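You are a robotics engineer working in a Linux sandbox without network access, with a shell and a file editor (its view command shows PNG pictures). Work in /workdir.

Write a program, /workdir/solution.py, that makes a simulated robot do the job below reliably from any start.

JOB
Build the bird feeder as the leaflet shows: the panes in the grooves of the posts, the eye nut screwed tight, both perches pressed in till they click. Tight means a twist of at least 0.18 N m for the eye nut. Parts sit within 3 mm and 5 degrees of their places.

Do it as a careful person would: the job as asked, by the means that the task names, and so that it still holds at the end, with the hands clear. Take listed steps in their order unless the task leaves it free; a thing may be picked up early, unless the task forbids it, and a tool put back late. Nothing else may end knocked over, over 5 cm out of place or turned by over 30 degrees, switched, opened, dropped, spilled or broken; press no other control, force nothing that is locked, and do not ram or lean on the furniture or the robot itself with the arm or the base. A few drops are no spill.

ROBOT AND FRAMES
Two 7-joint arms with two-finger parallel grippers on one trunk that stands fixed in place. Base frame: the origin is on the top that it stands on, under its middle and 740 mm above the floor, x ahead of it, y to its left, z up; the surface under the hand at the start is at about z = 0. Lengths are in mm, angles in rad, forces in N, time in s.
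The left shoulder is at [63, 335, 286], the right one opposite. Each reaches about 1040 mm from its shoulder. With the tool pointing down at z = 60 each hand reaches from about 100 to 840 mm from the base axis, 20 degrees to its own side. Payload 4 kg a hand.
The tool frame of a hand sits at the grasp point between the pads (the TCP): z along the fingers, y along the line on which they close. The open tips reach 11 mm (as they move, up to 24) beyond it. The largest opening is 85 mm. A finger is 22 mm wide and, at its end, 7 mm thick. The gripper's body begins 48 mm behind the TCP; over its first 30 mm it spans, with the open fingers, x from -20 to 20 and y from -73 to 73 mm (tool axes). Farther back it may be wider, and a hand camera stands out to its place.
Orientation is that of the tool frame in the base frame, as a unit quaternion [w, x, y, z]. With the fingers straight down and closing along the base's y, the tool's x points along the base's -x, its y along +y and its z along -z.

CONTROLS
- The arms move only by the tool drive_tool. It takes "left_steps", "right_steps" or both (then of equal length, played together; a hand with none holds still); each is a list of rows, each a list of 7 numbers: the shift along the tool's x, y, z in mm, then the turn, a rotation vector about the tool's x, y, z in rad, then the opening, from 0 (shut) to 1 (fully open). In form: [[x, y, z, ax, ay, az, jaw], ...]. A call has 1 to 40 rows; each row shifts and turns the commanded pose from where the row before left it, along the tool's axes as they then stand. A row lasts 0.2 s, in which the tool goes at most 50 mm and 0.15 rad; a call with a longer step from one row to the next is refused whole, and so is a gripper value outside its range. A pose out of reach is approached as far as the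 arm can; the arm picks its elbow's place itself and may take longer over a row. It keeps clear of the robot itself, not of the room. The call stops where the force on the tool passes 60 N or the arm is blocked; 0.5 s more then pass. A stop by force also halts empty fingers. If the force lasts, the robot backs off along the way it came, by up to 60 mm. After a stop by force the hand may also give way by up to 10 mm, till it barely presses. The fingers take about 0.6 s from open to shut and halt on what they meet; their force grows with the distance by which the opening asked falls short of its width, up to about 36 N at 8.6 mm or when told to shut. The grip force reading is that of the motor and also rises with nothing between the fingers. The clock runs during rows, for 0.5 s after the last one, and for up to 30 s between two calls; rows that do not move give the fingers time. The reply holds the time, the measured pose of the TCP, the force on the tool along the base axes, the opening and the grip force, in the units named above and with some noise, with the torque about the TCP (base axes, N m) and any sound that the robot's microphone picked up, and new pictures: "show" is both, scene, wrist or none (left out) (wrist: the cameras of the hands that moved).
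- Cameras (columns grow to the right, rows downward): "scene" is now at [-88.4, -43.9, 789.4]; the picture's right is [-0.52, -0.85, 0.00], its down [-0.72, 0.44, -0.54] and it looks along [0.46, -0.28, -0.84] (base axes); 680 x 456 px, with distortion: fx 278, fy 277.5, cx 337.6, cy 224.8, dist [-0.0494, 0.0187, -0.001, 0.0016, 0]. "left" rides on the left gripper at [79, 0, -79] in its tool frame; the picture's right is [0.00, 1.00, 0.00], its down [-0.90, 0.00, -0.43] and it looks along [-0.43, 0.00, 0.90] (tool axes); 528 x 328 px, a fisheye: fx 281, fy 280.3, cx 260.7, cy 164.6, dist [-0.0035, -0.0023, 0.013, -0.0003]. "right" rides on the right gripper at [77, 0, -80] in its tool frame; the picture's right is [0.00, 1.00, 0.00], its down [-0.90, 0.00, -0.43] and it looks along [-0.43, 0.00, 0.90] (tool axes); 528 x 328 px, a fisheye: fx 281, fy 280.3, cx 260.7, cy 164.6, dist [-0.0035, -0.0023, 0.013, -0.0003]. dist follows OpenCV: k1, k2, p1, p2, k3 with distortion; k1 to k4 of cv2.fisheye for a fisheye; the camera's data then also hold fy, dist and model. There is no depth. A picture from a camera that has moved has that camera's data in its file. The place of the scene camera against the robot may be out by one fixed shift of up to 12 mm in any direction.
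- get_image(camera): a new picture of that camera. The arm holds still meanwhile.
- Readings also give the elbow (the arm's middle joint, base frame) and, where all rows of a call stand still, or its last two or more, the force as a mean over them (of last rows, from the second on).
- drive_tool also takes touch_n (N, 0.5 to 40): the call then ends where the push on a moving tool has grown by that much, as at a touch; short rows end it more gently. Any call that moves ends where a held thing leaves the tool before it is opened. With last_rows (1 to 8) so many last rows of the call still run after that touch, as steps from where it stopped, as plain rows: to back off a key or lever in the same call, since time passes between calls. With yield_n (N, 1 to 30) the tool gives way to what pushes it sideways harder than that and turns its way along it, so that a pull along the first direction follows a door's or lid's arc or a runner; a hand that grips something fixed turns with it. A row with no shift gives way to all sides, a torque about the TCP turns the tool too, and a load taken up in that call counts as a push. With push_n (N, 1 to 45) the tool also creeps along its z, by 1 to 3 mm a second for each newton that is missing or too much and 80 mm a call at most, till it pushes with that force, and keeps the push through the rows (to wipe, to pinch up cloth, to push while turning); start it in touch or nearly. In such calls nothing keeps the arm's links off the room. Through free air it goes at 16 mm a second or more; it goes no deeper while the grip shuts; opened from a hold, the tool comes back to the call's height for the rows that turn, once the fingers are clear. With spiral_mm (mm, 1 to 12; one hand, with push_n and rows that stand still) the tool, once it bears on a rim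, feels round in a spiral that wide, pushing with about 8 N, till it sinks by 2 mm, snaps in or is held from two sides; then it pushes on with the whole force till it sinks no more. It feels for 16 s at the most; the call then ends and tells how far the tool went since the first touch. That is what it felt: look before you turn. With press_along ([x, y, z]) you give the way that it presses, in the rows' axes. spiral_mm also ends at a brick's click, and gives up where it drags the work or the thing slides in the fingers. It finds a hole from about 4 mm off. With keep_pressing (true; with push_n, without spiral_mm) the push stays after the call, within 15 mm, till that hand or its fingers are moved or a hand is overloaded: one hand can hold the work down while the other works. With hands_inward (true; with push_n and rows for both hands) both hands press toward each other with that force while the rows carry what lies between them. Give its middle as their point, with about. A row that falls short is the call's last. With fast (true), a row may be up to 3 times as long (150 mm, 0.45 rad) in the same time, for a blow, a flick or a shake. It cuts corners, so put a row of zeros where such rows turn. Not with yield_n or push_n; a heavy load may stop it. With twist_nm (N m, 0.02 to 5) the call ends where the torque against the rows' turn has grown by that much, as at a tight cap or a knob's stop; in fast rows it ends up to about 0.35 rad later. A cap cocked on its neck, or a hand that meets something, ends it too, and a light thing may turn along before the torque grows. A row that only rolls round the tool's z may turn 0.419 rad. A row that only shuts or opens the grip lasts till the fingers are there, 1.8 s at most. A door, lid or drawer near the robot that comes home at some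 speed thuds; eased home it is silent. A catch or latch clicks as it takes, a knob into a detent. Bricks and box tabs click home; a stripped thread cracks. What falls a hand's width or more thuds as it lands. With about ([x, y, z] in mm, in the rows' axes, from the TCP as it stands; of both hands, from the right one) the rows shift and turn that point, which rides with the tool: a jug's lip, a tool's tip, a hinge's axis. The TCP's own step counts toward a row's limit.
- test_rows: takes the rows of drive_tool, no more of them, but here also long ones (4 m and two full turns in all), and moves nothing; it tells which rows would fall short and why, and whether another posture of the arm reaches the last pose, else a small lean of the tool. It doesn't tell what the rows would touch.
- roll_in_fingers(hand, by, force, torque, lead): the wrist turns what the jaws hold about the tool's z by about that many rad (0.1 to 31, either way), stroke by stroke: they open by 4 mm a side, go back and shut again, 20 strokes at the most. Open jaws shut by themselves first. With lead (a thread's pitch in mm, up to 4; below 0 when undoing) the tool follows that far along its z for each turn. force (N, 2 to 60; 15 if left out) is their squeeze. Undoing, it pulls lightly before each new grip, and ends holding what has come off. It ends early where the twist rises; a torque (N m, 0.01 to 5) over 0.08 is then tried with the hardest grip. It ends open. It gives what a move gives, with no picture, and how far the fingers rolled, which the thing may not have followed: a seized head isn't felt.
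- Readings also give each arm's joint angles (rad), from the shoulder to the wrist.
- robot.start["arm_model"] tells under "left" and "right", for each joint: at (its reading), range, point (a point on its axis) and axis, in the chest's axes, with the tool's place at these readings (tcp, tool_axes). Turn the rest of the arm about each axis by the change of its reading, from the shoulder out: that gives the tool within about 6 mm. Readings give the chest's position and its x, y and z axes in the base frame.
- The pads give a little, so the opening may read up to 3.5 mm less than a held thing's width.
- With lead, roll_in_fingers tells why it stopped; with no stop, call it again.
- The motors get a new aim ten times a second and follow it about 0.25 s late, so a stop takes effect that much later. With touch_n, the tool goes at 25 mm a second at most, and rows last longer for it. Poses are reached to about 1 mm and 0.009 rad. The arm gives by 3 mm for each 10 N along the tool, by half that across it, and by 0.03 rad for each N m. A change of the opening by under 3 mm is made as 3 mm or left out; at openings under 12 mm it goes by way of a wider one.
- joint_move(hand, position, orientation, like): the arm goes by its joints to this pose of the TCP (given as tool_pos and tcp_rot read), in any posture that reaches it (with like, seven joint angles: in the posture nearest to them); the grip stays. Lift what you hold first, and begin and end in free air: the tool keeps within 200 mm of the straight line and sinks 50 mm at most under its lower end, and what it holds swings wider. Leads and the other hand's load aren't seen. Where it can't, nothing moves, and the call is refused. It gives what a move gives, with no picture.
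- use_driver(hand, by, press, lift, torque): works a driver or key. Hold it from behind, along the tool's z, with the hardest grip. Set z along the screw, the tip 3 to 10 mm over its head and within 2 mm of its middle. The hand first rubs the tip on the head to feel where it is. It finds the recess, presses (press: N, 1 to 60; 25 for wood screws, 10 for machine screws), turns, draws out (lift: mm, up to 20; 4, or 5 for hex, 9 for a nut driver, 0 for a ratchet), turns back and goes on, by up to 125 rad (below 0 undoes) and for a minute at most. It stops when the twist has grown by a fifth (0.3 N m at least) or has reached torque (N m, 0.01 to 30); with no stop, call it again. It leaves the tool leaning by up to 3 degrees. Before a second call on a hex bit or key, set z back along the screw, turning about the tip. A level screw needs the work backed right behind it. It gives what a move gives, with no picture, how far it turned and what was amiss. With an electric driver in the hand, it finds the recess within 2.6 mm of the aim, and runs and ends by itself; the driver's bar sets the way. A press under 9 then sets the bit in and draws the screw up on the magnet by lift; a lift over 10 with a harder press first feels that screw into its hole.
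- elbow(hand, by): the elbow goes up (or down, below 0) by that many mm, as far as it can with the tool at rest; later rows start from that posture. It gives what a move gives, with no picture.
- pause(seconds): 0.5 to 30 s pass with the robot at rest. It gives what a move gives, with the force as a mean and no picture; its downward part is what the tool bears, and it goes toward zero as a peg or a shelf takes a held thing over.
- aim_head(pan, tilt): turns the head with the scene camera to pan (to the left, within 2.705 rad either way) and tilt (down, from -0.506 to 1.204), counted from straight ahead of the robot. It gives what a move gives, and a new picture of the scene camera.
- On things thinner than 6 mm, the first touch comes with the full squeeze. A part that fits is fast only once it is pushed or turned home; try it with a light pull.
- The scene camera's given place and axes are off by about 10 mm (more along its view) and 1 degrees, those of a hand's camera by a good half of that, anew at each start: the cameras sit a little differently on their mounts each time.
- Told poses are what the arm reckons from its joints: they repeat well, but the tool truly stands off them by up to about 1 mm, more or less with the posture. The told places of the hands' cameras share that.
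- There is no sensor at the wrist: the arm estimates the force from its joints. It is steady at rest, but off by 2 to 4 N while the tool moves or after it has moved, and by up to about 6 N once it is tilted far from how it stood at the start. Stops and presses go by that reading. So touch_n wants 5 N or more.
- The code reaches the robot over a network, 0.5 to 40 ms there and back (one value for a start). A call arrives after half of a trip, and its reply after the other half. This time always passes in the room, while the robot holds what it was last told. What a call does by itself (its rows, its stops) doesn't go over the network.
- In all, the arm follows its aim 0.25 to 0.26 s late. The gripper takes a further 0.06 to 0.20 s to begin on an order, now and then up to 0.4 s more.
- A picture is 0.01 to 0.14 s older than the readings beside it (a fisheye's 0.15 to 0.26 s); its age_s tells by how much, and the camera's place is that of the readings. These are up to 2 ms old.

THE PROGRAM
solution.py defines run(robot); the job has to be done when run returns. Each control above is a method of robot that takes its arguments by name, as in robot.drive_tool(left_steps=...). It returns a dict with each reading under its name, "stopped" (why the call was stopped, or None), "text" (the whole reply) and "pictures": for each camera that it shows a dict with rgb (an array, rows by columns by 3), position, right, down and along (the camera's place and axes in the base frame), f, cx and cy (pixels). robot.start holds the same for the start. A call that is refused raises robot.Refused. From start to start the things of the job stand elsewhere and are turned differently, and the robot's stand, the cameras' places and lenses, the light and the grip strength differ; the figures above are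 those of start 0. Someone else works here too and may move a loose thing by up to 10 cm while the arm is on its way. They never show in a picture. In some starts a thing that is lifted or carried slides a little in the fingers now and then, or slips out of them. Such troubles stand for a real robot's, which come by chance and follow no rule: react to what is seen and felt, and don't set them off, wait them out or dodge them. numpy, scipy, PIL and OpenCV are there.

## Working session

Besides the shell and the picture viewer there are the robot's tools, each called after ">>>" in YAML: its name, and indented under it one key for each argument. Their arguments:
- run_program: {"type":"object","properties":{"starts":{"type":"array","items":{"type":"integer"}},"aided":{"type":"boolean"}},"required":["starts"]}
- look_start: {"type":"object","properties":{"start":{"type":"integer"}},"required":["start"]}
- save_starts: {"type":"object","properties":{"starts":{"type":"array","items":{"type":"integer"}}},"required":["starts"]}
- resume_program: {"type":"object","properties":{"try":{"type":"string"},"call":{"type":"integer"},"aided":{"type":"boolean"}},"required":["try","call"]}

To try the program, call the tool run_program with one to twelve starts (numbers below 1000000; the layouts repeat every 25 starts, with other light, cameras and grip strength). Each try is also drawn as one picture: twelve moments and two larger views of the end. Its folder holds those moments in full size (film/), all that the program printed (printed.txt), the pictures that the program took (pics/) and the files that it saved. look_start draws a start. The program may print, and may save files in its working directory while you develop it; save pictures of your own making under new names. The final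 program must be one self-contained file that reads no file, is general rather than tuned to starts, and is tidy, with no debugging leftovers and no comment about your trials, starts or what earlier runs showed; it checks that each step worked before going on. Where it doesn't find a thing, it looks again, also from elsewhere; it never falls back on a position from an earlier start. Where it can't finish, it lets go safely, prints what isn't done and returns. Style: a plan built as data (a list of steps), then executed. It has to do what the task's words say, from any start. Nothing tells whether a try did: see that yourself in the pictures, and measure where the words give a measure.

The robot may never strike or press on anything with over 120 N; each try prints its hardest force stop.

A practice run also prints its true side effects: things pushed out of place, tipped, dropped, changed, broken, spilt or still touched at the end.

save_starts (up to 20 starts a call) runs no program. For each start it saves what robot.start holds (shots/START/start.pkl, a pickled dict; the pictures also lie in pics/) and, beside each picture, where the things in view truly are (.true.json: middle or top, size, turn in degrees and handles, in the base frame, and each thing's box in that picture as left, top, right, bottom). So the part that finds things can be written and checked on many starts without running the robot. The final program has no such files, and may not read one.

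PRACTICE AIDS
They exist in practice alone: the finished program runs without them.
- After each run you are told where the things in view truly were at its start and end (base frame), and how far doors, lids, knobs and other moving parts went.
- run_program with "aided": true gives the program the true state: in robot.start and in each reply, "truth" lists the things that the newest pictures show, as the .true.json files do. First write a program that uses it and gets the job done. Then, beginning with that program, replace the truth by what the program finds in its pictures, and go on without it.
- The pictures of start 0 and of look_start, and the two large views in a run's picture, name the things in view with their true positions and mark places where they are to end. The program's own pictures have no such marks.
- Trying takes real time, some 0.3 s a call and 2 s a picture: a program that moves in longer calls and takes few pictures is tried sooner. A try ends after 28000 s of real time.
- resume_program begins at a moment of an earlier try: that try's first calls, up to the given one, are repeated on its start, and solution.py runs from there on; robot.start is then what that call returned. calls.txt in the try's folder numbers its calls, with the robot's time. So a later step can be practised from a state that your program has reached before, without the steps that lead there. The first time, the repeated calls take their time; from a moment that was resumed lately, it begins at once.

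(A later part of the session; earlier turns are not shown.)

```bash
cd /workdir && cat src/40_arm.py src/50_bench.py
```

```text
# ---------------------------------------------------------------- the arms

class Trouble(Exception):
    """A step did not go as planned."""


class Dropped(Trouble):
    """What the hand held has left it."""


FULL_GAP, UPPER_ARM, FOREARM, WRIST_TO_TCP = 85.0, 421.0, 314.0, 309.5
GIVE = np.array([0.15, 0.15, 0.3])      # mm for each N along the tool's axes
CAMERA = shift(78, 0, -80) @ turn("y", -25.5) @ turn("z", 90)


def upright(place, yaw):
    """The tool pointing down; at yaw 0 its camera is on the robot's side."""
    return shift(*place) @ turn("z", yaw) @ DOWN


def looking(target, distance, yaw, pitch):
    """The tool's pose for a view of a point, along a heading and so far off the plumb line."""
    camera = turn("z", yaw) @ turn("y", 25.5 - pitch) @ DOWN @ CAMERA
    camera[:3, 3] = target - distance * camera[:3, 2]
    return camera @ inv(CAMERA)


class Arm:
    """Rows count from the pose last asked for, which the arm only comes near: the aim keeps track of it."""

    def __init__(self, robot, side):
        self.robot, self.side = robot, side
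        self.shoulder = np.array([60.0, 330.0 if side == "left" else -330.0, 286.0])
        self.parked = upright((330, 420 if side == "left" else -560, 340), 180)
        self.mount, self.first_pictures, self.cast, self.heard = np.zeros(6), [], None, ""
        self.read(robot.start)
        self.aim, self.landings = self.pose, 1
        self.opening = min(self.gap, FULL_GAP)

    def read(self, reply):
        w, x, y, z = reply[f"{self.side}_tcp_rot"]
        self.pose = shift(*reply[f"{self.side}_tool_pos"])
        self.pose[:3, :3] = Rotation.from_quat([x, y, z, w]).as_matrix()
        self.gap = reply[f"{self.side}_finger_gap"]
        self.force = np.array(reply[f"{self.side}_wrist_force"])
        self.moment = np.array(reply[f"{self.side}_moment"])
        self.heard += "".join(line for line in reply["text"].splitlines() if line.startswith("heard"))
        self.reply = reply
        return reply

    def links(self, tool):
        """The upper arm and the forearm for a pose, with the elbow as high as it goes."""
        span = tool[:3, 3] - WRIST_TO_TCP * tool[:3, 2] - self.shoulder
        length, way = np.linalg.norm(span), unit(span)
        ahead = (length ** 2 + UPPER_ARM ** 2 - FOREARM ** 2) / (2 * length)
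        upper = way * ahead + unit(UP - way * way[2]) * np.sqrt(max(UPPER_ARM ** 2 - ahead ** 2, 0))
        return upper, span - upper

    def strain(self, tool):
        """How near a pose is to the limits of the arm: 1 is at a limit. The right upper arm has to clear the leaflet."""
        along, (upper, forearm) = tool[:3, 2], self.links(tool)
        length, slope = np.linalg.norm(upper + forearm), heading(upper[::2])
        bend, roll = angle_between(forearm, along), angle_between(np.cross(along, forearm), tool[:3, 1])
        return max((length - 500) / 228, (450 - length) / 170, (bend - 75) / 38, (45 - bend) / 33, roll / 168,
                   (48 - slope) / 25 * (self.side == "right"))

    def posture(self, tool):
        """Place, lean and yaw, with the yaw counted so that the wrist never turns through its stop."""
        along = tool[:3, 2]
        lean = unit(np.cross(along, UP)) * np.radians(angle_between(-UP, along))
        bearing = heading(tool[:3, 3] - WRIST_TO_TCP * along - self.shoulder)
        yaw = heading(-(twist(np.r_[0, 0, 0, -lean]) @ tool)[:3, 0])
        return np.r_[tool[:3, 3], lean, bearing + (yaw - bearing) % 360]

    def between(self, a, b, step=40.0, swing=8.0):
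        """The poses from a to b, in steps of so many mm and degrees at the most."""
        a, b = self.posture(a), self.posture(b)
        change = b - a
        turned = np.degrees(np.linalg.norm(change[3:6])) + abs(change[6])
        count = int(max(np.linalg.norm(change[:3]) / step, turned / swing)) + 1
        return [twist(p[:6]) @ turn("z", p[6]) @ DOWN for p in a + np.outer(np.arange(1, count + 1) / count, change)]

    def play(self, rows, **options):
        """Plays rows of steps with the present opening; returns why they stopped, if they did."""
        for first in range(0, len(rows), 40):
            batch = [[*map(float, row), float(self.opening / FULL_GAP)] for row in rows[first:first + 40]]
            try:
                stopped = self.read(self.robot.drive_tool(**{f"{self.side}_steps": batch}, **options))["stopped"]
            except self.robot.Refused as refusal:
                raise Trouble(f"a move was refused ({refusal})") from refusal
            for row in batch:
                self.aim = self.aim @ twist(row)
            if stopped or "push_n" in options or self.error(self.aim) > 4:
                push = options.get("push_n", 0) * (not stopped) * np.array(options.get("press_along", UP))
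                self.aim, self.landings = self.pose @ shift(*push * GIVE), int(not push.any())
            elif np.any(rows):
                self.landings += 1
                self.aim = blend(self.aim, self.pose, max(1 / self.landings, 0.2))
            if stopped and "left the tool" in stopped:
                raise Dropped("the part slipped out of the fingers")
            if stopped:
                return stopped
        return None

    def follow(self, poses, **options):
        return self.play([untwist(inv(a) @ b) for a, b in zip([self.aim] + poses, poses)], **options)

    def move(self, *goals, step=45.0, **options):
        """Goes through the goals in straight lines, coming to rest at each."""
        poses = [self.aim]
        for goal in goals:
            poses += self.between(poses[-1], goal, step) + [goal]
        return self.follow(poses[1:], **options)

    def press(self, way, force, rows=3, **options):
        """Creeps along a direction till the hand pushes with this force."""
        return self.play(np.zeros((rows, 6)), push_n=force, press_along=(way @ self.pose[:3, :3]).tolist(), **options)

    def lift_elbow(self):
        sag = self.shoulder[2] + self.links(self.pose)[0][2] - self.reply[f"{self.side}_elbow"][2]
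        if sag > 8:
            self.read(self.robot.elbow(hand=self.side, by=float(sag)))
            note("elbow", sag, self.shoulder[2] + self.links(self.pose)[0][2] - self.reply[f"{self.side}_elbow"][2], self.pose, self.aim)
            self.aim, self.landings = self.pose, 0

    def error(self, goal):
        return np.linalg.norm(goal[:3, 3] - self.pose[:3, 3])

    def grip(self, opening):
        self.opening = opening
        self.play(np.zeros((1, 6)))

    def picture(self):
        self.play(np.zeros((1, 6)), show="wrist")
        picture = self.reply["pictures"][self.side]
        if len(self.first_pictures) < 3:
            self.first_pictures.append(picture)
            self.cast = table_tone(self.first_pictures)
        return View(picture, self.pose, self.gap, self.mount, self.cast)


# ---------------------------------------------------------------- what stands where, and ways between it

LEFT, MIDDLE, RIGHT = (535.0, 60.0, 0.0), (525.0, -220.0, 0.0), (525.0, -500.0, 0.0)
LAY_BYS = {"left": (550.0, 315.0, 0.0), "right": (570.0, -738.0, 0.0)}
HUBS = [upright((500, y, z), yaw) for z in (300, 380) for y in (-220, -450, 0) for yaw in (180, 90, 270)]
CLEAR_HEIGHT, GOOD_ROOM, HOVER = 240.0, 6.0, 15.0
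STROKE_END = 90.0               # the hand's yaw after each half turn of the nut
EYE_LEVEL = 239.5               # the hand's height for turning it
TIGHT = 0.18


@dataclass(eq=False)
class Part:
    kind: Kind
    pose: np.ndarray
    lost: bool = True           # then its pose only tells where to look first
    seat: np.ndarray = None     # its pose in the floor's frame, once it is built in
    home: np.ndarray = None     # where it was found first
    fast: bool = False          # clicked in
    misses: tuple = ()          # grips that did not get hold of it

    @property
    def middle(self):
        return apply(self.pose, (self.kind.shape.low + self.kind.shape.high) / 2)


@dataclass(eq=False)
class Target:
    """Where a part is to go: a pose in the frame of the floor or of a board or, with no base, on the table."""
    base: Part
    place: np.ndarray
    entry: float                # how far above that the part begins to engage
    short: float = 0.0          # how far above it the fingers have to let go
    toll: float = 0.0           # how much less it is liked than others

    @property
    def pose(self):
        return self.base.pose @ self.place if self.base else self.place


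def backed_off(tool, by=45.0):
    return tool @ shift(z=-by)


class Bench:
    def __init__(self, robot):
        self.left, self.right = Arm(robot, "left"), Arm(robot, "right")
        self.arm = self.right           # the one that works
        kit = [(FLOORS, 1, MIDDLE), (RACKS, 1, RIGHT), (POSTS, 4, RIGHT), (PANES, 4, RIGHT), (ROOFS, 1, LEFT),
               (CONES, 1, LEFT), (NUTS, 1, LEFT), (BOARDS, 1, LEFT), (PERCHES, 2, LEFT)]
        self.parts = [Part(kind, shift(*spot)) for kind, count, spot in kit for _ in range(count)]
        self.floor, self.rack, self.board = (self.loose(kind)[0] for kind in (FLOORS, RACKS, BOARDS))
        self.load = self.grip = self.in_hand = self.target = self.unchecked = None

    def loose(self, kind):
        return [part for part in self.parts if part.kind is kind and part.seat is None]

    def built(self, kind=None):
        return [part for part in self.parts if kind in (None, part.kind) and part.seat is not None]

    def put(self, part, pose):
        """Notes where a part is; what is built in goes with the floor."""
        part.pose, part.lost = pose, False
        if part.seat is not None:
            part.seat = inv(self.floor.pose) @ pose
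        for each in self.built():
            each.pose = self.floor.pose @ each.seat

    def things(self, *without):
        """The shapes and poses of all that is known, but for some parts."""
        if self.load is not None:
            self.load.pose = self.arm.pose @ self.in_hand
        return [(part.kind.shape, part.pose) for part in self.parts
                if not part.lost and part not in without] + [(FURNITURE, np.eye(4))]

    def other(self, arm):
        return self.left if arm is self.right else self.right

    def laden(self, arm):
        return arm is self.arm and self.load is not None

    def fixtures(self, *without):
        """As things, with the floor where it was last while it is lost."""
        return self.things(*without) + [(FLOOR, self.floor.pose)] * self.floor.lost

    def obstacles(self, arm):
        other = self.other(arm)
        return self.fixtures(self.load if arm is self.arm else None) + [(hand(other.gap), other.pose)]

    def room(self, tool, gap, obstacles, within, laden=False):
        """The least distance from the hand, and from its load if asked, to the table and the obstacles."""
        for shape, pose in [(hand(gap), tool)] + ([(self.load.kind.shape, tool @ self.in_hand)] if laden else []):
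            within = min(within, (shape.skin @ pose[2, :3]).min() + pose[2, 3])
            back = inv(pose)
            for other, where in obstacles:
                if within > -1:
                    within = shape.gap(other, back @ where, within)
        return within

    def fits(self, tool):
        """Whether the working hand has ample room at a pose, within the reach of its arm."""
        arm, fixtures = self.arm, self.fixtures(self.load)
        return arm.strain(tool) < 0.94 and self.room(tool, max(arm.gap, arm.opening), fixtures, 13.0, self.laden(arm)) > 12

    def route(self, arm, goal, margin):
        """A clear way to a pose: up, across and down; if need be with a step aside at its ends, or through a hub."""
        obstacles, laden, limit = self.obstacles(arm), self.laden(arm), max(1.0, arm.strain(arm.aim))

        def room(pose):
            return self.room(pose, arm.gap if laden else max(arm.gap, arm.opening), obstacles, margin, laden)

        def clear(a, b, least):
            poses = arm.between(a, b, 15.0, 6.0)
            poses = poses[2::4] + poses[::4] + poses[1::2]
            return all(arm.strain(pose) <= limit for pose in poses) and all(room(pose) >= least for pose in poses)

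        def exits(end, asides):
            """Ways from a pose to the open air: the length of each, and its corners."""
            least = min(room(end) - 2, margin / 2)
            outward = unit((end - self.floor.pose)[:3, 3] * (1, 1, 0))
            for aside in [0 * UP, 70 * outward, -90 * end[:3, 2], -120 * end[:3, 2] * (1, 1, 0)][:1 + 3 * asides]:
                corners = [end] + [shift(*aside) @ end] * bool(aside.any())
                for by in range(0, 330, 30):
                    pose = raised(corners[-1], by)
                    if not clear(raised(pose, -30) if by else end, pose, least):
                        break
                    if room(pose) >= 0.8 * margin:
                        yield by + 2 * np.linalg.norm(aside), corners + [pose] * (by > 0)

        for asides in (False, True):
            ends = list(exits(arm.aim, asides)), list(exits(goal, asides))
            for (_, out), (_, back) in sorted(itertools.product(*ends), key=lambda pair: pair[0][0] + pair[1][0])[:300]:
                if clear(out[-1], back[-1], 0.75 * margin):
                    return out[1:] + back[::-1]
        for hub in HUBS:
            out, back = (next((way for _, way in ways if clear(way[-1], hub, 0.75 * margin)), None) for ways in ends)
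            if out and back:
                return out[1:] + [hub] + back[::-1]
        return None

    def drive(self, arm, route):
        if route is None:
            raise Trouble(f"no clear way for the {arm.side} hand")
        if min(heading(arm.links(pose)[0][::2]) for pose in route) < 36 and arm is self.right:
            arm.lift_elbow()
        stopped = arm.move(*route, step=30.0 if self.laden(arm) else 45.0)
        if not stopped and 1.5 < arm.error(route[-1]) < 15:
            stopped = arm.move(route[-1])
        if stopped or arm.error(route[-1]) > 5:
            raise Trouble(f"the {arm.side} hand did not get where it was sent ({stopped})")

    def travel(self, goal):
        """Takes the working hand to a pose. The other one gets out of the way, unless it watches and is not in it."""
        route = self.watching and self.route(self.arm, goal, 14.0)
        if not route:
            self.park()
        self.drive(self.arm, route or self.route(self.arm, goal, 14.0) or self.route(self.arm, goal, 6.0))

    def hang(self):
        """How far the load hangs under the fingertips."""
        if self.load is None:
            return 0.0
        return max(self.arm.pose[2, 3] - 24 - apply(self.arm.pose @ self.in_hand, self.load.kind.shape.skin)[:, 2].min(), 0)

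    def rise(self):
        """Goes straight up till the hand and its load clear the top of the rod, as far as that is free."""
        arm, obstacles = self.arm, self.obstacles(self.arm)
        least = min(self.room(arm.aim, arm.gap, obstacles, 8.0) - 2, 3.0)
        goal = arm.aim
        while goal[2, 3] < CLEAR_HEIGHT + self.hang() and arm.strain(raised(goal, 10)) < 0.98 \
                and self.room(raised(goal, 10), arm.gap, obstacles, 8.0) >= least:
            goal = raised(goal, 10)
        if goal is not arm.aim:
            arm.move(goal, step=25.0)

    def park(self):
        idle = self.other(self.arm)
        if idle.error(idle.parked) > 20:
            self.drive(idle, self.route(idle, idle.parked, 14.0) or self.route(idle, idle.parked, 6.0))

    @property
    def lookout(self):
        """Where the left hand's camera sees the feeder from the side."""
        return looking(self.floor.pose[:3, 3] + (0, 0, 120), 330, -52, 74)

    @property
    def watching(self):
        return self.arm is self.right and self.left.error(self.lookout) < 25

    def watch(self):
        """Sends the left hand to its lookout, if there is room for it."""
        if self.arm is self.right and not self.watching:
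            if self.room(self.lookout, self.left.gap, self.obstacles(self.left), 25.0) == 25:
                route = self.route(self.left, self.lookout, 20.0)
                if route:
                    self.drive(self.left, route)
```

```bash
cd /workdir && cat src/60_handling.py
```

```text
# ---------------------------------------------------------------- taking a part and setting it in

def suitability(bench, tool, grip, obstacles, rise, at_least):
    """The room that a grip has at a pose and on its way there, less a toll for an awkward posture."""
    tool = backed_off(tool, 2.0 * grip.feel)
    strain = max(bench.arm.strain(pose) for pose in (tool, backed_off(tool), raised(tool, rise), raised(tool, rise + 100)))
    toll = 8 * max(strain - 0.6, 0) + 0.02 * angle_between(tool[:3, 2], -UP)
    way = [(tool, grip.opening), (tool, grip.width), (backed_off(tool, 20), grip.opening), (backed_off(tool), grip.opening)]
    room = GOOD_ROOM if strain < 0.95 else 0.0
    for pose, gap in way + [(raised(tool, share * rise), grip.width) for share in (0.3, 0.6, 1)]:
        if room > max(at_least + toll, 0.5):
            room = bench.room(pose, gap, obstacles, room)
    return room - toll if room > max(at_least + toll, 0.5) else -np.inf


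def best_turn(bench, part, pose, grip, rise, at_least, turns=()):
    """Among the turns of a part that make no difference, the one that suits a grip best: its merit and pose."""
    obstacles, best = bench.fixtures(part), (at_least, None)
    for each in sorted((pose @ spin for spin in turns or part.kind.turns), key=lambda each: (each @ grip.pose)[2, 2]):
        if (each @ grip.pose)[2, 2] < 0.1:
            merit = suitability(bench, each @ grip.pose, grip, obstacles, rise, best[0])
            best = (merit, each) if merit > best[0] else best
    return best


def best_target(bench, part, grip, targets, at_least=-np.inf):
    """The target that suits a grip best, with its merit."""
    best = (at_least, None)
    for target in targets:
        is_seat = target.base is bench.floor
        for short in np.arange(0, part.kind.slides * is_seat + 1, 6):
            toll, rise = 0.05 * short + target.toll, target.entry + HOVER - short
            if GOOD_ROOM - toll > best[0] < 0.5 * GOOD_ROOM:
                merit, pose = best_turn(bench, part, raised(target.pose, short), grip, rise, best[0] + toll,
                                        part.kind.seat_turns * is_seat)
                if pose is not None:
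                    place = target.place @ inv(raised(target.pose, short)) @ pose
                    best = (merit - toll, replace(target, place=place, short=short))
    return best


def unblocked(bench, part, targets):
    """The targets that no other loose part is in the way of."""
    others = [other for other in bench.parts if other.kind.grips and other.seat is None and other is not part and not other.lost]
    return [target for target in targets
            if all(part.kind.shape.gap(other.kind.shape, inv(raised(target.pose, share * target.entry)) @ other.pose, 1.0) > 0.5
                   for other in others for share in (0, 0.5, 1))]


def seats(bench, part):
    return unblocked(bench, part, free_seats(bench, part.kind))


def homes(bench, part):
    """Places like the one that a part came from, where it can be stood to be taken afresh."""
    kind = part.kind
    if kind.slender:
        places = [place @ spin for place in holders(bench, kind, part) for spin in spins(4 if kind is POSTS else 1)]
        targets = [Target(bench.rack, place, RACK_TOP - place[2, 3]) for place in places]
    else:
        targets = [Target(bench.board, inv(bench.board.pose) @ part.home @ spin, 0.0)
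                   for spin in spins({NUTS: 8, ROOFS: 4}.get(kind, 1))]
    at_home = part is not bench.load and any(apart(kind, target.pose, part.pose) < 8 for target in targets)
    return [] if at_home else unblocked(bench, part, targets)


def laid(kind, up, spot, bearing):
    """The pose of a part on a spot, with one of its directions up and its head along a bearing."""
    pose = swing(up, UP)
    pose = turn("z", bearing - heading(pose[:3, 0 if kind is PERCHES else 2])) @ pose
    points = apply(pose, kind.shape.skin)
    return shift(*np.subtract(spot, (*points[:, :2].mean(0), points[:, 2].min()))) @ pose


def leads_on(bench, part, pose, goals):
    """Whether a hand could take a part from a pose to one of some goals."""
    trial, supposed = copy(bench), replace(part, pose=pose, misses=())
    trial.parts, trial.load = [supposed if each is part else each for each in bench.parts], None
    for targets, side in itertools.product(goals, part.kind.hands):
        trial.arm = getattr(bench, side)
        if choose_grip(trial, supposed, targets(trial, supposed), enough=0.0):
            return True
    return False


def lay_bys(bench, part, righted=True):
    """Poses on a free end of the table from which a part can be taken on. It is righted, at least so far that it
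    topples into the way in which it lies best, or it is only turned about."""
    kind, spot, up, targets = part.kind, LAY_BYS[bench.arm.side], part.pose[2, :3], []
    rest = max(((lie @ spin)[2, :3] for lie in kind.lies[:1 if righted else None] for spin in spins(4 if righted else 24)),
               key=lambda way: way @ up)
    slants = sorted({min(share * kind.topples * righted, angle_between(rest, up)) for share in (0, 0.5, 1)})
    stands = rest[2] > 0.9 and kind is not PERCHES
    for aside in (0, 40, -40, 80, -80, 130, -130, 180)[:8 if stands else 5]:
        bearing = heading(bench.arm.shoulder - spot) + aside
        pose = laid(kind, rest, spot, bearing)
        if stands or leads_on(bench, part, pose, (homes, seats) if righted else (homes, lay_bys)):
            targets += [Target(None, laid(kind, apply(swing(rest, up, slant), rest), spot, bearing), 0.0, toll=0.02 * slant)
                        for slant in slants]
    there = [target for target in targets if part is not bench.load and apart(kind, target.pose, part.pose) < 12]
    return unblocked(bench, part, sorted((target for target in targets if target not in there), key=lambda target: target.toll))


def turnabouts(bench, part):
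    return lay_bys(bench, part, righted=False)


def choose_grip(bench, part, targets, enough=0.5 * GOOD_ROOM):
    """A grip that takes a part and sets it in one of the targets: the grip, the turn of the part that it is meant
    for, and the target."""
    kind, best = part.kind, (-np.inf, None)
    to_seat = any(target.base is bench.floor for target in targets)
    for grip in [*kind.grips, *kind.spare_grips * (not to_seat)] * bool(targets):
        toll = 2.0 * part.misses.count(grip)
        here, pose = best_turn(bench, part, part.pose, grip, 30.0, best[0] + toll + 0.1)
        if pose is not None and toll < 4:
            there, target = best_target(bench, part, grip, targets, best[0] + toll + 0.1)
            best = (min(here, there) - toll, (grip, pose, target)) if target else best
        if best[0] > enough:
            break
    note("grip", enough, bench.arm.side, best[0], *(best[1] and ([*kind.grips, *kind.spare_grips].index(best[1][0]), best[1][1] @ best[1][0].pose, best[1][2].pose @ best[1][0].pose, best[1][2].short) or ()))
    return best[1]


def look_closely(bench, part, above):
    """Mends the pose of a part from where the hand sets out to grip it or, if that view is flat or poor, from over it.

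    A pane in its slot goes by the rack.
    """
    arm, slot, planned = bench.arm, slot_of(bench, part), part.pose
    if slot is not None:
        bench.travel(above)
        sight(bench, bench.rack)
        part.pose = nearest_turn(PANES, bench.rack.pose @ slot, planned)
        return
    tools = []
    for aside in (0, 60, -60, 120, -120):
        over = (looking(part.middle, far, arm.posture(above)[6] + aside, pitch) for pitch in (20, 35) for far in (190, 240, 290))
        tools += itertools.islice(filter(bench.fits, over), len(tools) < 2)
    steep = unit(part.middle - (above @ CAMERA)[:3, 3])[2] < -0.55
    for tool in [above] + tools if steep else tools + [above]:
        bench.travel(tool)
        if confirm(bench, part, [arm.picture()], ((3, 0.5, 1), [planned])):
            break
    else:
        part.lost = True
        raise Trouble(f"the {part.kind.name} is not where it was seen")
    turned = twist(np.r_[0, 0, 0, untwist(inv(planned) @ part.pose)[3:] * part.kind.tells])
    part.pose = shift(*(part.pose - planned)[:3, 3]) @ planned @ turned


def holds(arm, grip):
    return abs(arm.gap - grip.width) < min(2.5, grip.width / 2)


def pick(bench, part, to_seat):
    """Takes a part up after a close look at it; False if no grip fits."""
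    arm, slot = bench.arm, slot_of(bench, part)
    if slot is not None:
        part.pose = bench.rack.pose @ slot
    for _ in range(4):
        choice = choose_grip(bench, part, to_seat)
        if choice is None:
            return False
        grip, planned, target = choice
        part.pose, arm.opening = planned, max(grip.opening, min(arm.opening, 40))
        look_closely(bench, part, backed_off(planned @ grip.pose))
        if apart(part.kind, planned, part.pose) < 5:
            break
    tool = part.pose @ grip.pose
    if arm.error(backed_off(tool)) > 10:
        bench.travel(backed_off(tool))
    arm.opening = grip.opening
    stopped = arm.move(backed_off(tool, 35), backed_off(tool, 14), step=15.0)
    stopped = stopped or arm.move(backed_off(tool, -3.0 * grip.feel), step=1.5 if grip.feel else 4.0, touch_n=6)
    if stopped and grip.feel:
        arm.move(raised(arm.aim, 1.2))
    if arm.error(tool) < 6:
        arm.grip(0)
    note("gripped", arm.gap, untwist(inv(tool) @ arm.pose)[:3])
    if not holds(arm, grip):
        arm.grip(grip.opening)
        arm.move(backed_off(arm.aim), step=10.0)
        part.lost = True
        raise Trouble(f"the fingers missed the {part.kind.name}")
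    between_pads = untwist(inv(arm.pose) @ tool) * (1, 0, 1, 0, 1, 0)
    bench.load, bench.grip, bench.in_hand, bench.target = part, grip, twist(between_pads) @ inv(grip.pose), target
    arm.heard = ""
    arm.move(raised(arm.aim, 30), step=8.0)
    return True


def gauge_load(bench, views):
    """Finds how the load sits in the fingers: nearly as it did, or slid between the pads."""
    arm, part, shape = bench.arm, bench.load, bench.load.kind.shape
    others = bench.things(part) + [(hand(arm.gap), arm.pose)]
    found = [fit(shape, part.pose, views, slack, others, pivot=arm.pose @ shift(z=15))
             for slack in ((0.8, 0.6, 0.8, 0.4, 0.7, 0.4), (6, 0.6, 6, 0.4, 6, 0.4))]
    kept, slid = (support(shape, pose, views, others) for pose, _ in found)
    pose, share = found[int(slid > kept + 1 + 0.08 * abs(kept))]
    sure = sureness(shape, pose, share, views[:1], others) if not part.kind.slender else share
    note("held", part, pose, sure, views, kept, slid)
    if sure >= FAINT:
        bench.in_hand = inv(arm.pose) @ pose
    return sure >= FAINT


def mouth_of(bench):
    """Where the load should be as it begins to engage: a pane goes by the tops of its two posts."""
    target = bench.target
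    pose = raised(target.pose, target.entry)
    if bench.load.kind is PANES and target.base is bench.floor:
        posts = sorted(bench.built(POSTS), key=lambda post: np.linalg.norm((post.seat - target.place)[:2, 3]))[:2]
        tops = sorted(apply(inv(target.place) @ post.seat, (0, 0, POST_LENGTH)).tolist() for post in posts)
        pose = pose @ shift(*np.mean(tops, axis=0)[:2]) @ turn("z", heading(np.subtract(tops[1], tops[0])))
    return pose


def sight_in(bench):
    """Brings the load just above its target, going by pictures of both."""
    arm, part, base = bench.arm, bench.load, bench.target.base

    def hover():
        return raised(mouth_of(bench), HOVER) @ inv(bench.in_hand)

    for _ in range(4):
        if not holds(arm, bench.grip):
            raise Dropped(f"the {part.kind.name} is no longer between the pads")
        bench.travel(hover())
        if part.kind.slender and base is bench.floor:
            bench.watch()
        views = sight(bench, base)
        if part.kind is PANES and base is bench.floor:
            gauge_posts(bench, views)
        if gauge_load(bench, views) and np.abs(apply(hover() @ bench.in_hand, part.kind.shape.skin)
                                               - apply(arm.pose @ bench.in_hand, part.kind.shape.skin)).max() < 3:
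            return True
    return False


def screw(arm, degrees, force, **options):
    """Turns the hand clockwise, bearing down so that the floor does not turn along."""
    rows, rest = int(degrees / 11.5) + 1, [np.zeros(6)] * 2
    return arm.play(rest + [(0, 0, 0, 0, 0, np.radians(degrees) / rows)] * rows + rest, push_n=force, **options)


def lower(bench):
    """Lowers the load into its target by touch; if it does not get there, lifts it out again and says so."""
    arm, kind, target = bench.arm, bench.load.kind, bench.target
    goal, mouth = (pose @ inv(bench.in_hand) for pose in (target.pose, mouth_of(bench)))

    def height():
        return arm.pose[2, 3] - goal[2, 3]

    arm.move(raised(mouth, 4), step=10.0)
    stopped = arm.move(raised(mouth, -min(7, target.entry - target.short) if target.short else -7), step=1.5, touch_n=6)
    note("entered", bool(stopped), height(), arm.force)
    if kind is NUTS and target.base is bench.floor:
        if stopped and abs(height() - target.entry + 1) < 2.5:
            screw(arm, max(arm.posture(arm.pose)[6] - STROKE_END, 30), 8, twist_nm=0.4)
            target.place = inv(bench.floor.pose) @ arm.pose @ bench.in_hand
            return True
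    elif stopped and height() > max(target.entry - 5, 2) and kind is not PANES:
        arm.press(-UP, 8, spiral_mm=3)
        note("spiral", height(), arm.pose[:3, 3] - goal[:3, 3])
        goal = shift(*(arm.pose - goal)[:2, 3]) @ goal
    if height() < max(target.entry - 3, 2) and not (kind is NUTS and target.base is bench.floor):
        if height() > target.short + 12:
            arm.move(raised(goal, target.short + 8 * (not target.short)), step=5.0, touch_n=8)
        if not target.short:
            arm.move(raised(goal, -8), step=1.5, touch_n=6)
        if not target.short and height() > 1.2:
            arm.press(-UP, 14)
        note("lowered", height(), arm.force)
        if -3 < height() - target.short < 2:
            return True
    arm.move(shift(*(arm.aim - mouth)[:2, 3]) @ raised(mouth, HOVER), step=12.0)
    return False


def let_go(bench):
    arm, part, target = bench.arm, bench.load, bench.target
    arm.grip(bench.grip.opening)
    bench.load, part.pose = None, target.pose
    if target.base is bench.floor:
        part.seat, bench.unchecked = target.place, part
    arm.move(backed_off(arm.aim, 35), step=12.0)


def head_home(bench):
    """Makes a home the load's target, if the way it is held suits one."""
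    grip = Grip(inv(bench.in_hand), bench.grip.width, bench.grip.opening)
    bench.target = best_target(bench, bench.load, grip, homes(bench, bench.load))[1] or bench.target


def place(bench):
    """Sets the load in its target. If that fails again and again, its next target is its home."""
    for _ in range(3):
        if sight_in(bench) and lower(bench):
            return let_go(bench)
    head_home(bench)
    raise Trouble(f"the {bench.load.kind.name} does not go in")


def is_seated(bench, part):
    """Whether a part is as near to a seat as it has to be."""
    offs = [untwist(inv(nearest_turn(part.kind, bench.floor.pose @ seat, part.pose)) @ part.pose) for seat in part.kind.seats]
    return any(np.all(np.abs(off) < spread(part.kind.play)) for off in offs)


def inspect(bench):
    """Checks that the part set in last is in its seat; if not, it counts as lost."""
    part = bench.unchecked
    views = sight_from_above(bench, part.middle if part.kind is PERCHES else bench.floor.middle)
    slacks = (0.7, 1.5) if part.kind.slender else (0.4, 2.0) if part.kind is NUTS else (2.0,)
    trials = [((across, 1.5, 0.5), [part.pose]) for across in slacks]
    seen = confirm(bench, part, views, *trials, enough=FAINT)
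    note("inspected", seen, untwist(inv(nearest_turn(part.kind, nearest_seat(part), part.seat)) @ part.seat) * (1, 1, 1, 57, 57, 57))
    bench.unchecked = None
    if not seen or not is_seated(bench, part):
        part.seat, part.lost, part.fast = None, True, False
        raise Trouble(f"the {part.kind.name} does not seem to sit as it should")
    if part.kind is PANES:
        bench.put(part, bench.floor.pose @ nearest_seat(part))
    if part.kind.slender:
        gauge_posts(bench, views)
```

```bash
cd /workdir && cat src/55_looking.py src/70_steps.py src/80_plan.py
```

```text
# ---------------------------------------------------------------- keeping track of the parts

FLAT = (4, 4, 0.7, 0.1, 0.1, 3)


def views_round(bench, spot, distance, pitch):
    """Pictures of a place from three sides, as far as the hand gets there."""
    arm, views = bench.arm, []
    bench.park()
    bearing, slant = heading(np.subtract(spot, arm.shoulder)), CHANCE.uniform(-8, 8)
    for yaw in (60, 180, 300)[::1 if arm.posture(arm.pose)[6] < bearing + 180 else -1]:
        tools = [looking(np.array(spot), distance + farther, bearing + yaw + slant + aside, pitch + steeper)
                 for farther in (0, 50, 110) for steeper in (0, 12, -12) for aside in (0, 30, -30)]
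        for tool in itertools.islice(filter(bench.fits, tools), 5):
            if bench.route(arm, tool, 14.0):
                bench.travel(tool)
                views.append(arm.picture())
                break
    if not views:
        raise Trouble("the hand cannot get where it would see enough")
    return views


def look_over(bench, spot):
    """Pictures of a place from high up. Loose things that are not where they were count as lost."""
    if bench.load is None:
        bench.arm = bench.right if spot[1] < 200 else bench.left
    tall = bool(bench.built(ROOFS)) and np.linalg.norm((bench.floor.middle - spot)[:2]) < 130
    views = views_round(bench, (*spot[:2], 70 * tall), 360 + bench.hang(), 22)
    for part in bench.parts:
        near = np.linalg.norm((part.middle - spot)[:2]) < 130
        if near and part.seat is None and part is not bench.load and not part.lost:
            part.lost = not confirm(bench, part, views)
    return views


def as_built(bench, part):
    """The kind to look for, and all the other things. The floor is one shape with what is built on it."""
    with_it = bench.built() if part is bench.floor else []
    shape = Shape().add(part.kind.shape, np.eye(4))
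    for each in with_it:
        shape.add(each.kind.shape, each.seat)
    return replace(part.kind, shape=shape) if with_it else part.kind, bench.things(part, *with_it)


def confirm(bench, part, views, *trials, enough=SURE):
    """How surely the pictures show a part, whose pose is then mended; 0 if that is not enough.

    Each trial gives a slack, poses to start from and, if they are guessed, True.
    """
    kind, others = as_built(bench, part)
    best = (None, 0.0)
    for slack, poses, *guessed in trials or [((3, 1, 1), [part.pose]) if kind.grips else ((4, 0.7, 0.1), [levelled(part.pose)])]:
        if best[1] < QUITE_SURE:
            found = recognise(kind, poses, views, slack, others, any(guessed), margin=4.0 * (part.seat is not None))
            best = max(best, found, key=lambda each: each[1])
    pose, sure = best
    note("seen", part, pose, sure, views)
    if sure < enough:
        return 0.0
    bench.put(part, nearest_turn(kind, pose, part.pose))
    return sure


def nearest_turn(kind, pose, like):
    return max((pose @ spin for spin in kind.turns), key=lambda each: np.trace(like[:3, :3].T @ each[:3, :3]))


def holders(bench, kind, part):
    """The places in the rack that a part of this kind comes in, but for those that others take up."""
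    places = {POSTS: [shift(x, y, RACK_TOP - TENON) for x, y in rack_holes()],
              PANES: [shift(x, y, BOARD_TOP) @ turn("z", 90) for x, y in pane_slots()]}.get(kind, [])
    taken = [other.pose[:3, 3] for other in bench.loose(kind) if other is not part and not other.lost]
    return [place for place in places
            if all(np.linalg.norm((bench.rack.pose @ place)[:3, 3] - other) > 12 for other in taken)]


def free_seats(bench, kind):
    """Those farthest from the rack come first."""
    taken = [nearest_seat(part)[:3, 3] for part in bench.built(kind)]
    seats = [seat for seat in kind.seats if not any(np.allclose(seat[:3, 3], other) for other in taken)]
    seats.sort(key=lambda seat: -(bench.floor.pose @ seat)[1, 3])
    return [Target(bench.floor, seat, kind.entry, toll=0.3 * rank) for rank, seat in enumerate(seats)]


def slot_of(bench, part):
    """Where in the rack's frame a pane stands, taken as upright, if it is in one of the slots."""
    for slot in holders(bench, PANES, part) * (part.kind is PANES):
        off = inv(bench.rack.pose @ slot) @ part.pose
        if np.all(np.abs(off[:3, 3]) < (25, 5, 5)) and off[2, 2] > 0.99:
            return slot @ shift(x=off[0, 3])
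    return None


def locate(bench, part, views, spot):
    """Whether the pictures of a place show a lost part: in a holder or a seat, standing elsewhere, or fallen.

    What is found faintly or in an unlikely place has to bear a closer look.
    """
    (kind, others), last, new = as_built(bench, part), part.pose, part.home is None
    standing = (nearest_turn(kind, pose, last) for pose in guesses(kind, views, others, spot, 220, tumbled=False))
    if not kind.grips:
        return confirm(bench, part, views, ((4, 0.7, 0.1), [levelled(last)]), ((3, 0.3, 0.1), standing))
    likely = [bench.rack.pose @ place @ turn("x", lean) for place in holders(bench, kind, part)
              for lean in ((-3, 3) if kind is PANES else (0,))]
    likely += [] if new else [last] + [target.pose for target in free_seats(bench, kind)]
    likely = [((1.5, 1, 1), likely)] + [((3, 2, 0.5), standing, True)] * new
    fallen = [((3, 3, 3), guesses(kind, views, others, spot, 200, tumbled=True), True)]
    for trials in (likely, fallen):
        sure = confirm(bench, part, views, *trials, enough=0.5)
        if sure >= QUITE_SURE and trials is likely:
            return True
        if sure and confirm(bench, part, views_round(bench, part.middle, 190 + bench.hang(), 25), ((2, 2, 2), [part.pose])):
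            return True
    part.pose, part.lost = last, True
    return False


def find_parts(bench, *kinds):
    """Looks for the lost parts of some kinds, or of all: first where they are likeliest, then all along the table.

    Other lost parts are only sought in the pictures that this takes.
    """
    looks, tried = [], []

    def needed(part):
        return not kinds or part.kind in (FLOORS, *kinds)

    def look_at(spot):
        spot = np.clip(spot, (430, -700, 0), (620, 300, 0))
        if all(np.linalg.norm(spot - seen) > 50 for _, seen in looks):
            looks.append((look_over(bench, spot), spot))
        return min(looks, key=lambda look: np.linalg.norm(look[1] - spot))

    while lost := [part for part in bench.parts if part.lost and part not in tried]:
        part = max(lost, key=needed)
        tried.append(part)
        spots = [part.middle] + sorted((LEFT, MIDDLE, RIGHT), key=lambda spot: abs(spot[1] - part.middle[1]))
        searched = []
        for views, spot in map(look_at, spots) if needed(part) else list(looks):
            if views not in searched and locate(bench, part, views, spot):
                if part.home is None:
                    part.home = part.pose
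                break
            searched.append(views)
    for part in bench.parts:
        if part.lost and needed(part):
            raise Trouble(f"the {part.kind.name} is not to be seen")


def calibrate(bench):
    """Finds the floor, and from views of it all round, where the right hand's camera truly sits."""
    arm, floor, slack = bench.arm, bench.floor, (10, 10, 0.1, 0.05, 0.05, 4)
    bench.rise()
    views, poses = views_round(bench, (*floor.pose[:2, 3], 0), 360, 22), []
    for view in views:
        rough = guesses(FLOORS, [view], bench.things(floor), floor.pose[:3, 3], 250, tumbled=False)
        pose, sure = recognise(FLOORS, rough, [view], (5, 8, 0.5), bench.things(floor))
        poses += [nearest_turn(FLOORS, pose, np.eye(4))] if sure >= SURE else []
    if poses:
        floor.pose = levelled(np.mean(poses, axis=0))
    if len(poses) < max(len(views), 2) or apart(FLOORS, poses[0], poses[-1]) > 45:
        raise Trouble("the floor is not clearly seen")
    bench.put(floor, fit_mount(FLOOR, floor.pose, views, slack, bench.things(floor), poses)[0])

    def beside_rod(yaw):
        return shift(*floor.pose[:3, 3]) @ turn("z", yaw) @ upright((45, 0, 125), 0)

    yaws = (50, 140, 230, 320)[::1 if arm.posture(arm.pose)[6] < 180 else -1]
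    bench.travel(raised(beside_rod(yaws[0]), 120))
    for last, yaw in zip((None, yaws[0]) + yaws[:-1], yaws[:1] + yaws):
        if last is not None:
            arm.follow([beside_rod(each) for each in np.linspace(last, yaw, 13)] if last != yaw
                       else arm.between(arm.aim, beside_rod(yaw)))
        views.append(arm.picture())
        if fit(FLOOR, floor.pose, views[-1:], (2, 2, 2, 0.5, 0.5, 1), bench.things(floor))[1] < 0.7:
            raise Trouble("the floor has moved")
    pose, share = fit_mount(FLOOR, floor.pose, views, slack, bench.things(floor), [floor.pose] * len(views))
    note("mount", arm.mount[:3], np.degrees(arm.mount[3:]), share)
    if share < 0.8:
        raise Trouble("the views of the floor do not agree")
    bench.put(floor, pose)


def sight(bench, base):
    """New pictures of the floor or a board, whose pose is mended unless the load hides it. The left camera joins in
    if it is watching: it learns its own place from the feeder."""
    views = [bench.arm.picture()]
    kind, others = as_built(bench, base)
    shape, pose = kind.shape, base.pose
    if len(views[0].outline(shape, pose, others)[0]) >= 12:
        pose, share = fit(shape, levelled(pose), views, FLAT, others)
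        note("seen", base, pose, share, views)
        if share < SURE:
            base.lost = True
            raise Trouble(f"the {kind.name} is not where it was")
        bench.put(base, pose)
    if bench.watching and base is bench.floor:
        view, others = bench.left.picture(), others + [(hand(bench.arm.gap), bench.arm.pose)]
        for slack in [(1.5, 1.5, 1.5, 0.3, 0.3, 0.3)] * bool(view.mount.any()) + [(9, 9, 9, 0.8, 0.8, 0.8)] * 2:
            seen, share = fit(shape, pose, [view], slack, others, pivot=shift(*apply(pose, (0, 0, 70))))
            note("side", view.n, share, untwist(inv(pose) @ seen)[:3])
            if share >= 0.7:
                view.mount[:] = untwist(inv(view.told) @ pose @ inv(seen) @ view.camera)
                return views + [view]
    return views


def calibrate_left(bench):
    bench.arm = bench.right
    sight_from_above(bench, bench.floor.middle)
    bench.watch()
    if len(sight(bench, bench.floor)) < 2:
        print("The left hand's camera does not make out the floor.")


def gauge_posts(bench, views):
    """Mends how the posts lean in their sockets: nearly as they did, or hardly at all."""
    for post in bench.built(POSTS):
        others = bench.things(post) + [(hand(bench.arm.gap), bench.arm.pose)]
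        starts = [blend(bench.floor.pose @ nearest_seat(post), post.pose, share) for share in (0.8, 0.0)]
        found = [fit(POST, start, views, (0.1, 0.1, 0.2, 1.2, 1.2, 0.7), others, start @ shift(z=TENON)) for start in starts]
        pose, share = max(found, key=lambda each: support(POST, each[0], views, others))
        bench.put(post, pose if share >= FAINT else starts[0])
    note("leans", [lean_of(post) for post in bench.built(POSTS)])


def nearest_seat(part):
    """The seat that a built part is meant to have."""
    return min(part.kind.seats, key=lambda seat: np.linalg.norm(seat[:3, 3] - part.seat[:3, 3]))


def lean_of(post):
    """How far the top of a post stands off its place, along the floor's x and y."""
    return (apply(post.seat, (0, 0, POST_LENGTH)) - apply(nearest_seat(post), (0, 0, POST_LENGTH)))[:2]


def sight_from_above(bench, spot):
    """Looks down on a place at the feeder: from over the rod or, if that is out of reach, with the arm stretched out."""
    arm = bench.arm
    yaw, outward = arm.posture(arm.pose)[6], heading(spot - arm.shoulder) + 180
    tools = [shift(*spot[:2]) @ turn("z", yaw + more) @ upright((23, 0, height), 0)
             for height in (CLEAR_HEIGHT, CLEAR_HEIGHT + 40) for more in (0, 30, -30, 70, -70)]
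    tools += [looking(spot, far, outward + more, pitch) for pitch in (0, -15, -30) for far in (230, 290) for more in (0, -35, 35)]
    bench.travel(next(filter(bench.fits, tools), tools[0]))
    return sight(bench, bench.floor)


# ---------------------------------------------------------------- the steps

def straighten(bench):
    """Pushes leaning posts upright with the side of the shut fingers."""
    arm = bench.arm
    for _ in range(3):
        pushes = [(post, axis, lean) for post in bench.built(POSTS)
                  for axis, lean in enumerate(lean_of(post)) if abs(lean) > 1.4]
        for post, axis, lean in pushes:
            way = -np.sign(lean) * bench.floor.pose[:3, axis]
            top = apply(bench.floor.pose @ nearest_seat(post), (0, 0, POST_LENGTH + fingertip(0) - 9))
            aside = bench.floor.pose[:3, 1 - axis] * lean_of(post)[1 - axis]
            ends = [upright(top + aside - way * (POST_HALF + 10.7), heading(way) + yaw) for yaw in (0, 180)]
            end = min(ends, key=arm.strain)
            start = shift(*(-way * (abs(lean) + 5))) @ end
            if min(bench.room(tool, 0, bench.obstacles(post), 2.0) for tool in (start, end)) > 1:
                arm.grip(0)
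                bench.travel(start)
                note("push", axis, lean, arm.move(end, step=1.5, touch_n=10), arm.force)
                arm.move(start, raised(start, 20), step=10.0)
        if not pushes:
            return
        gauge_posts(bench, sight_from_above(bench, bench.floor.middle))


def install(bench, kind, count):
    """Sees to it that so many parts of a kind are in their seats."""
    for _ in range(4):
        if bench.load and bench.load.kind is ROOFS and bench.floor.lost:
            head_home(bench)
            place(bench)
        find_parts(bench, kind, RACKS if kind.slender else BOARDS)
        if bench.unchecked:
            inspect(bench)
        for part in bench.loose(kind):
            if part is not bench.load and is_seated(bench, part):
                part.seat = inv(bench.floor.pose) @ part.pose
        if len(bench.built(kind)) >= count:
            return
        if bench.load is None:
            if kind in (PANES, ROOFS):
                straighten(bench)
            parts = sorted(bench.loose(kind), key=lambda part: (part.pose[2, 2] > 0.98,
                                                                np.linalg.norm(part.middle - bench.floor.middle)))
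            if not kind.slender:
                bench.park()
            if not any(pick(bench, part, to_seat) for to_seat in (True, False) for part in parts):
                raise Trouble(f"no grip fits the {kind.name}")
        place(bench)
    raise Trouble(f"the {kind.name} is not in yet")


def turn_nut(bench, nut):
    """Screws the nut down in half turns and, once it drags, in small steps. Returns the twist that it took last,
    which is what the reading falls by as the fingers open."""
    arm, grip, axis = bench.arm, NUTS.grips[0], bench.floor.pose[:2, 3]
    yaw, drags, twists = STROKE_END + (heading(nut.pose[:3, 0]) - STROKE_END) % 180, False, [0.0]
    arm.opening = grip.opening
    bench.travel(upright((*axis, EYE_LEVEL + 30), yaw))
    while twists[-1] < 1.8 * TIGHT and min(twists[-3:]) < 1.25 * TIGHT:
        yaw += 180 * (yaw < STROKE_END + (-20 if drags else 10))
        tool = upright((*axis, EYE_LEVEL), yaw)
        arm.move(tool, step=6.0)
        arm.move(tool)
        arm.grip(0)
        if not holds(arm, grip) or len(twists) > 45:
            raise Trouble("the eye nut does not get tight")
        stopped = screw(arm, 11, 19) if drags else screw(arm, yaw - STROKE_END, 13, twist_nm=0.25)
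        held, yaw = arm.moment[2], arm.posture(arm.pose)[6]
        note("stroke", bool(stopped), yaw, held, arm.pose[:3, 3] - tool[:3, 3], arm.force, arm.gap)
        bench.put(nut, shift(*axis, ROOF_TOP + 1) @ turn("z", yaw))
        arm.grip(grip.opening)
        twists.append(held - arm.moment[2])
        note("twist", twists[-1])
        drags = bool(stopped) or twists[-1] > 0.07
    return twists[-1]


def tighten(bench):
    install(bench, NUTS, 1)
    arm, nut = bench.arm, bench.built(NUTS)[0]
    bench.unchecked = nut
    try:
        twist_taken = turn_nut(bench, nut)
    finally:
        arm.grip(NUTS.grips[0].opening)
        arm.move(raised(arm.aim, 35), step=12.0)
    inspect(bench)
    if nut.seat[2, 3] > ROOF_TOP + 2.5:
        raise Trouble("the eye nut binds before it is down")
    print(f"The eye nut took a twist of {twist_taken:.2f} N m.")


def fingertips_on(bench, perch):
    """A pose in which the shut fingertips bear on a perch near its middle."""
    obstacles, best = bench.obstacles(perch), (-np.inf, None)
    for roll, spin, lean, x in itertools.product((0, 15, -15, 30, -30), spins(2), (0, 30, -30, 42, -42, 55, -55),
                                                 (0, 15, -15, 30, -30)):
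        tips = hold((x, 0, PERCH_RADIUS), lean=lean, reach=reach_for(0, 0, lean))
        tool, toll = bench.floor.pose @ nearest_seat(perch) @ spin @ turn("x", roll) @ tips, 0.15 * abs(roll)
        merit = suitability(bench, tool, Grip(tips, 0, 0), obstacles, 10.0, best[0] + toll) - toll
        best = (merit, tool) if merit > best[0] else best
    note("press", *best)
    if best[1] is None:
        raise Trouble("the fingertips do not get at the perch")
    return best[1]


def click_in(bench, count):
    """Presses the perch that lies loose in its notches, harder and harder till it snaps."""
    install(bench, PERCHES, count)
    arm = bench.arm
    for perch in bench.built(PERCHES):
        if not perch.fast and "snap" not in arm.heard:
            tool = fingertips_on(bench, perch)
            arm.grip(0)
            bench.travel(raised(tool, 10))
            bench.unchecked = perch
            arm.move(raised(tool, -5), step=1.5, touch_n=6)
            note("touch", (arm.pose - tool)[:3, 3], arm.force)
            for force in (15, 25, 35, 45):
                if "snap" not in arm.heard and arm.error(tool) < 5:
                    arm.press(-UP, force)
                    note("pressed", force, (arm.pose - tool)[:3, 3], arm.force)
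            arm.move(raised(tool, 10), step=3.0)
            if "snap" not in arm.heard:
                raise Trouble("the perch did not click")
        perch.fast = True
    if bench.unchecked:
        inspect(bench)


def withdraw(bench):
    bench.park()
    bench.rise()


def empty_hand(bench):
    """Sets the load down at a home or, failing that, on whatever is under it."""
    arm = bench.arm
    if bench.load:
        try:
            head_home(bench)
            place(bench)
        except Trouble:
            arm.move(raised(arm.aim, -arm.aim[2, 3]), step=5.0, touch_n=6)
            arm.grip(bench.grip.opening)
            bench.load = None


# ---------------------------------------------------------------- the plan

PLAN = [
    ("move the left hand aside", Bench.park),
    ("find the floor", calibrate),
    ("find the other parts", find_parts),
    ("set the seed cone over the rod", install, CONES, 1),
    *((f"set post {count} in its socket", install, POSTS, count) for count in (1, 2, 3, 4)),
    *((f"slide pane {count} into its grooves", install, PANES, count) for count in (1, 2, 3, 4)),
    ("set the roof on", install, ROOFS, 1),
    ("start the eye nut on the rod", install, NUTS, 1),
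    ("screw the eye nut tight", tighten),
    ("lay perch 1 in its notches", install, PERCHES, 1),
    ("press perch 1 in", click_in, 1),
    ("lay perch 2 in its notches", install, PERCHES, 2),
    ("press perch 2 in", click_in, 2),
]
ATTEMPTS = 6


def carry_out(bench, title, action, *arguments):
    for _ in range(ATTEMPTS):
        try:
            action(bench, *arguments)
            return True
        except Trouble as trouble:
            print(f"{title}: {trouble}")
            if isinstance(trouble, Dropped) and bench.load:
                bench.things()
                bench.load.lost, bench.load = True, None
    return False


def run(robot):
    bench = Bench(robot)
    undone = list(PLAN)
    while undone and carry_out(bench, *undone[0]):
        undone.pop(0)
    carry_out(bench, "set down what the hand holds", empty_hand)
    carry_out(bench, "take the hands away", withdraw)
    print("Not done: " + "; ".join(title for title, *_ in undone) if undone else "The bird feeder is built.")
```

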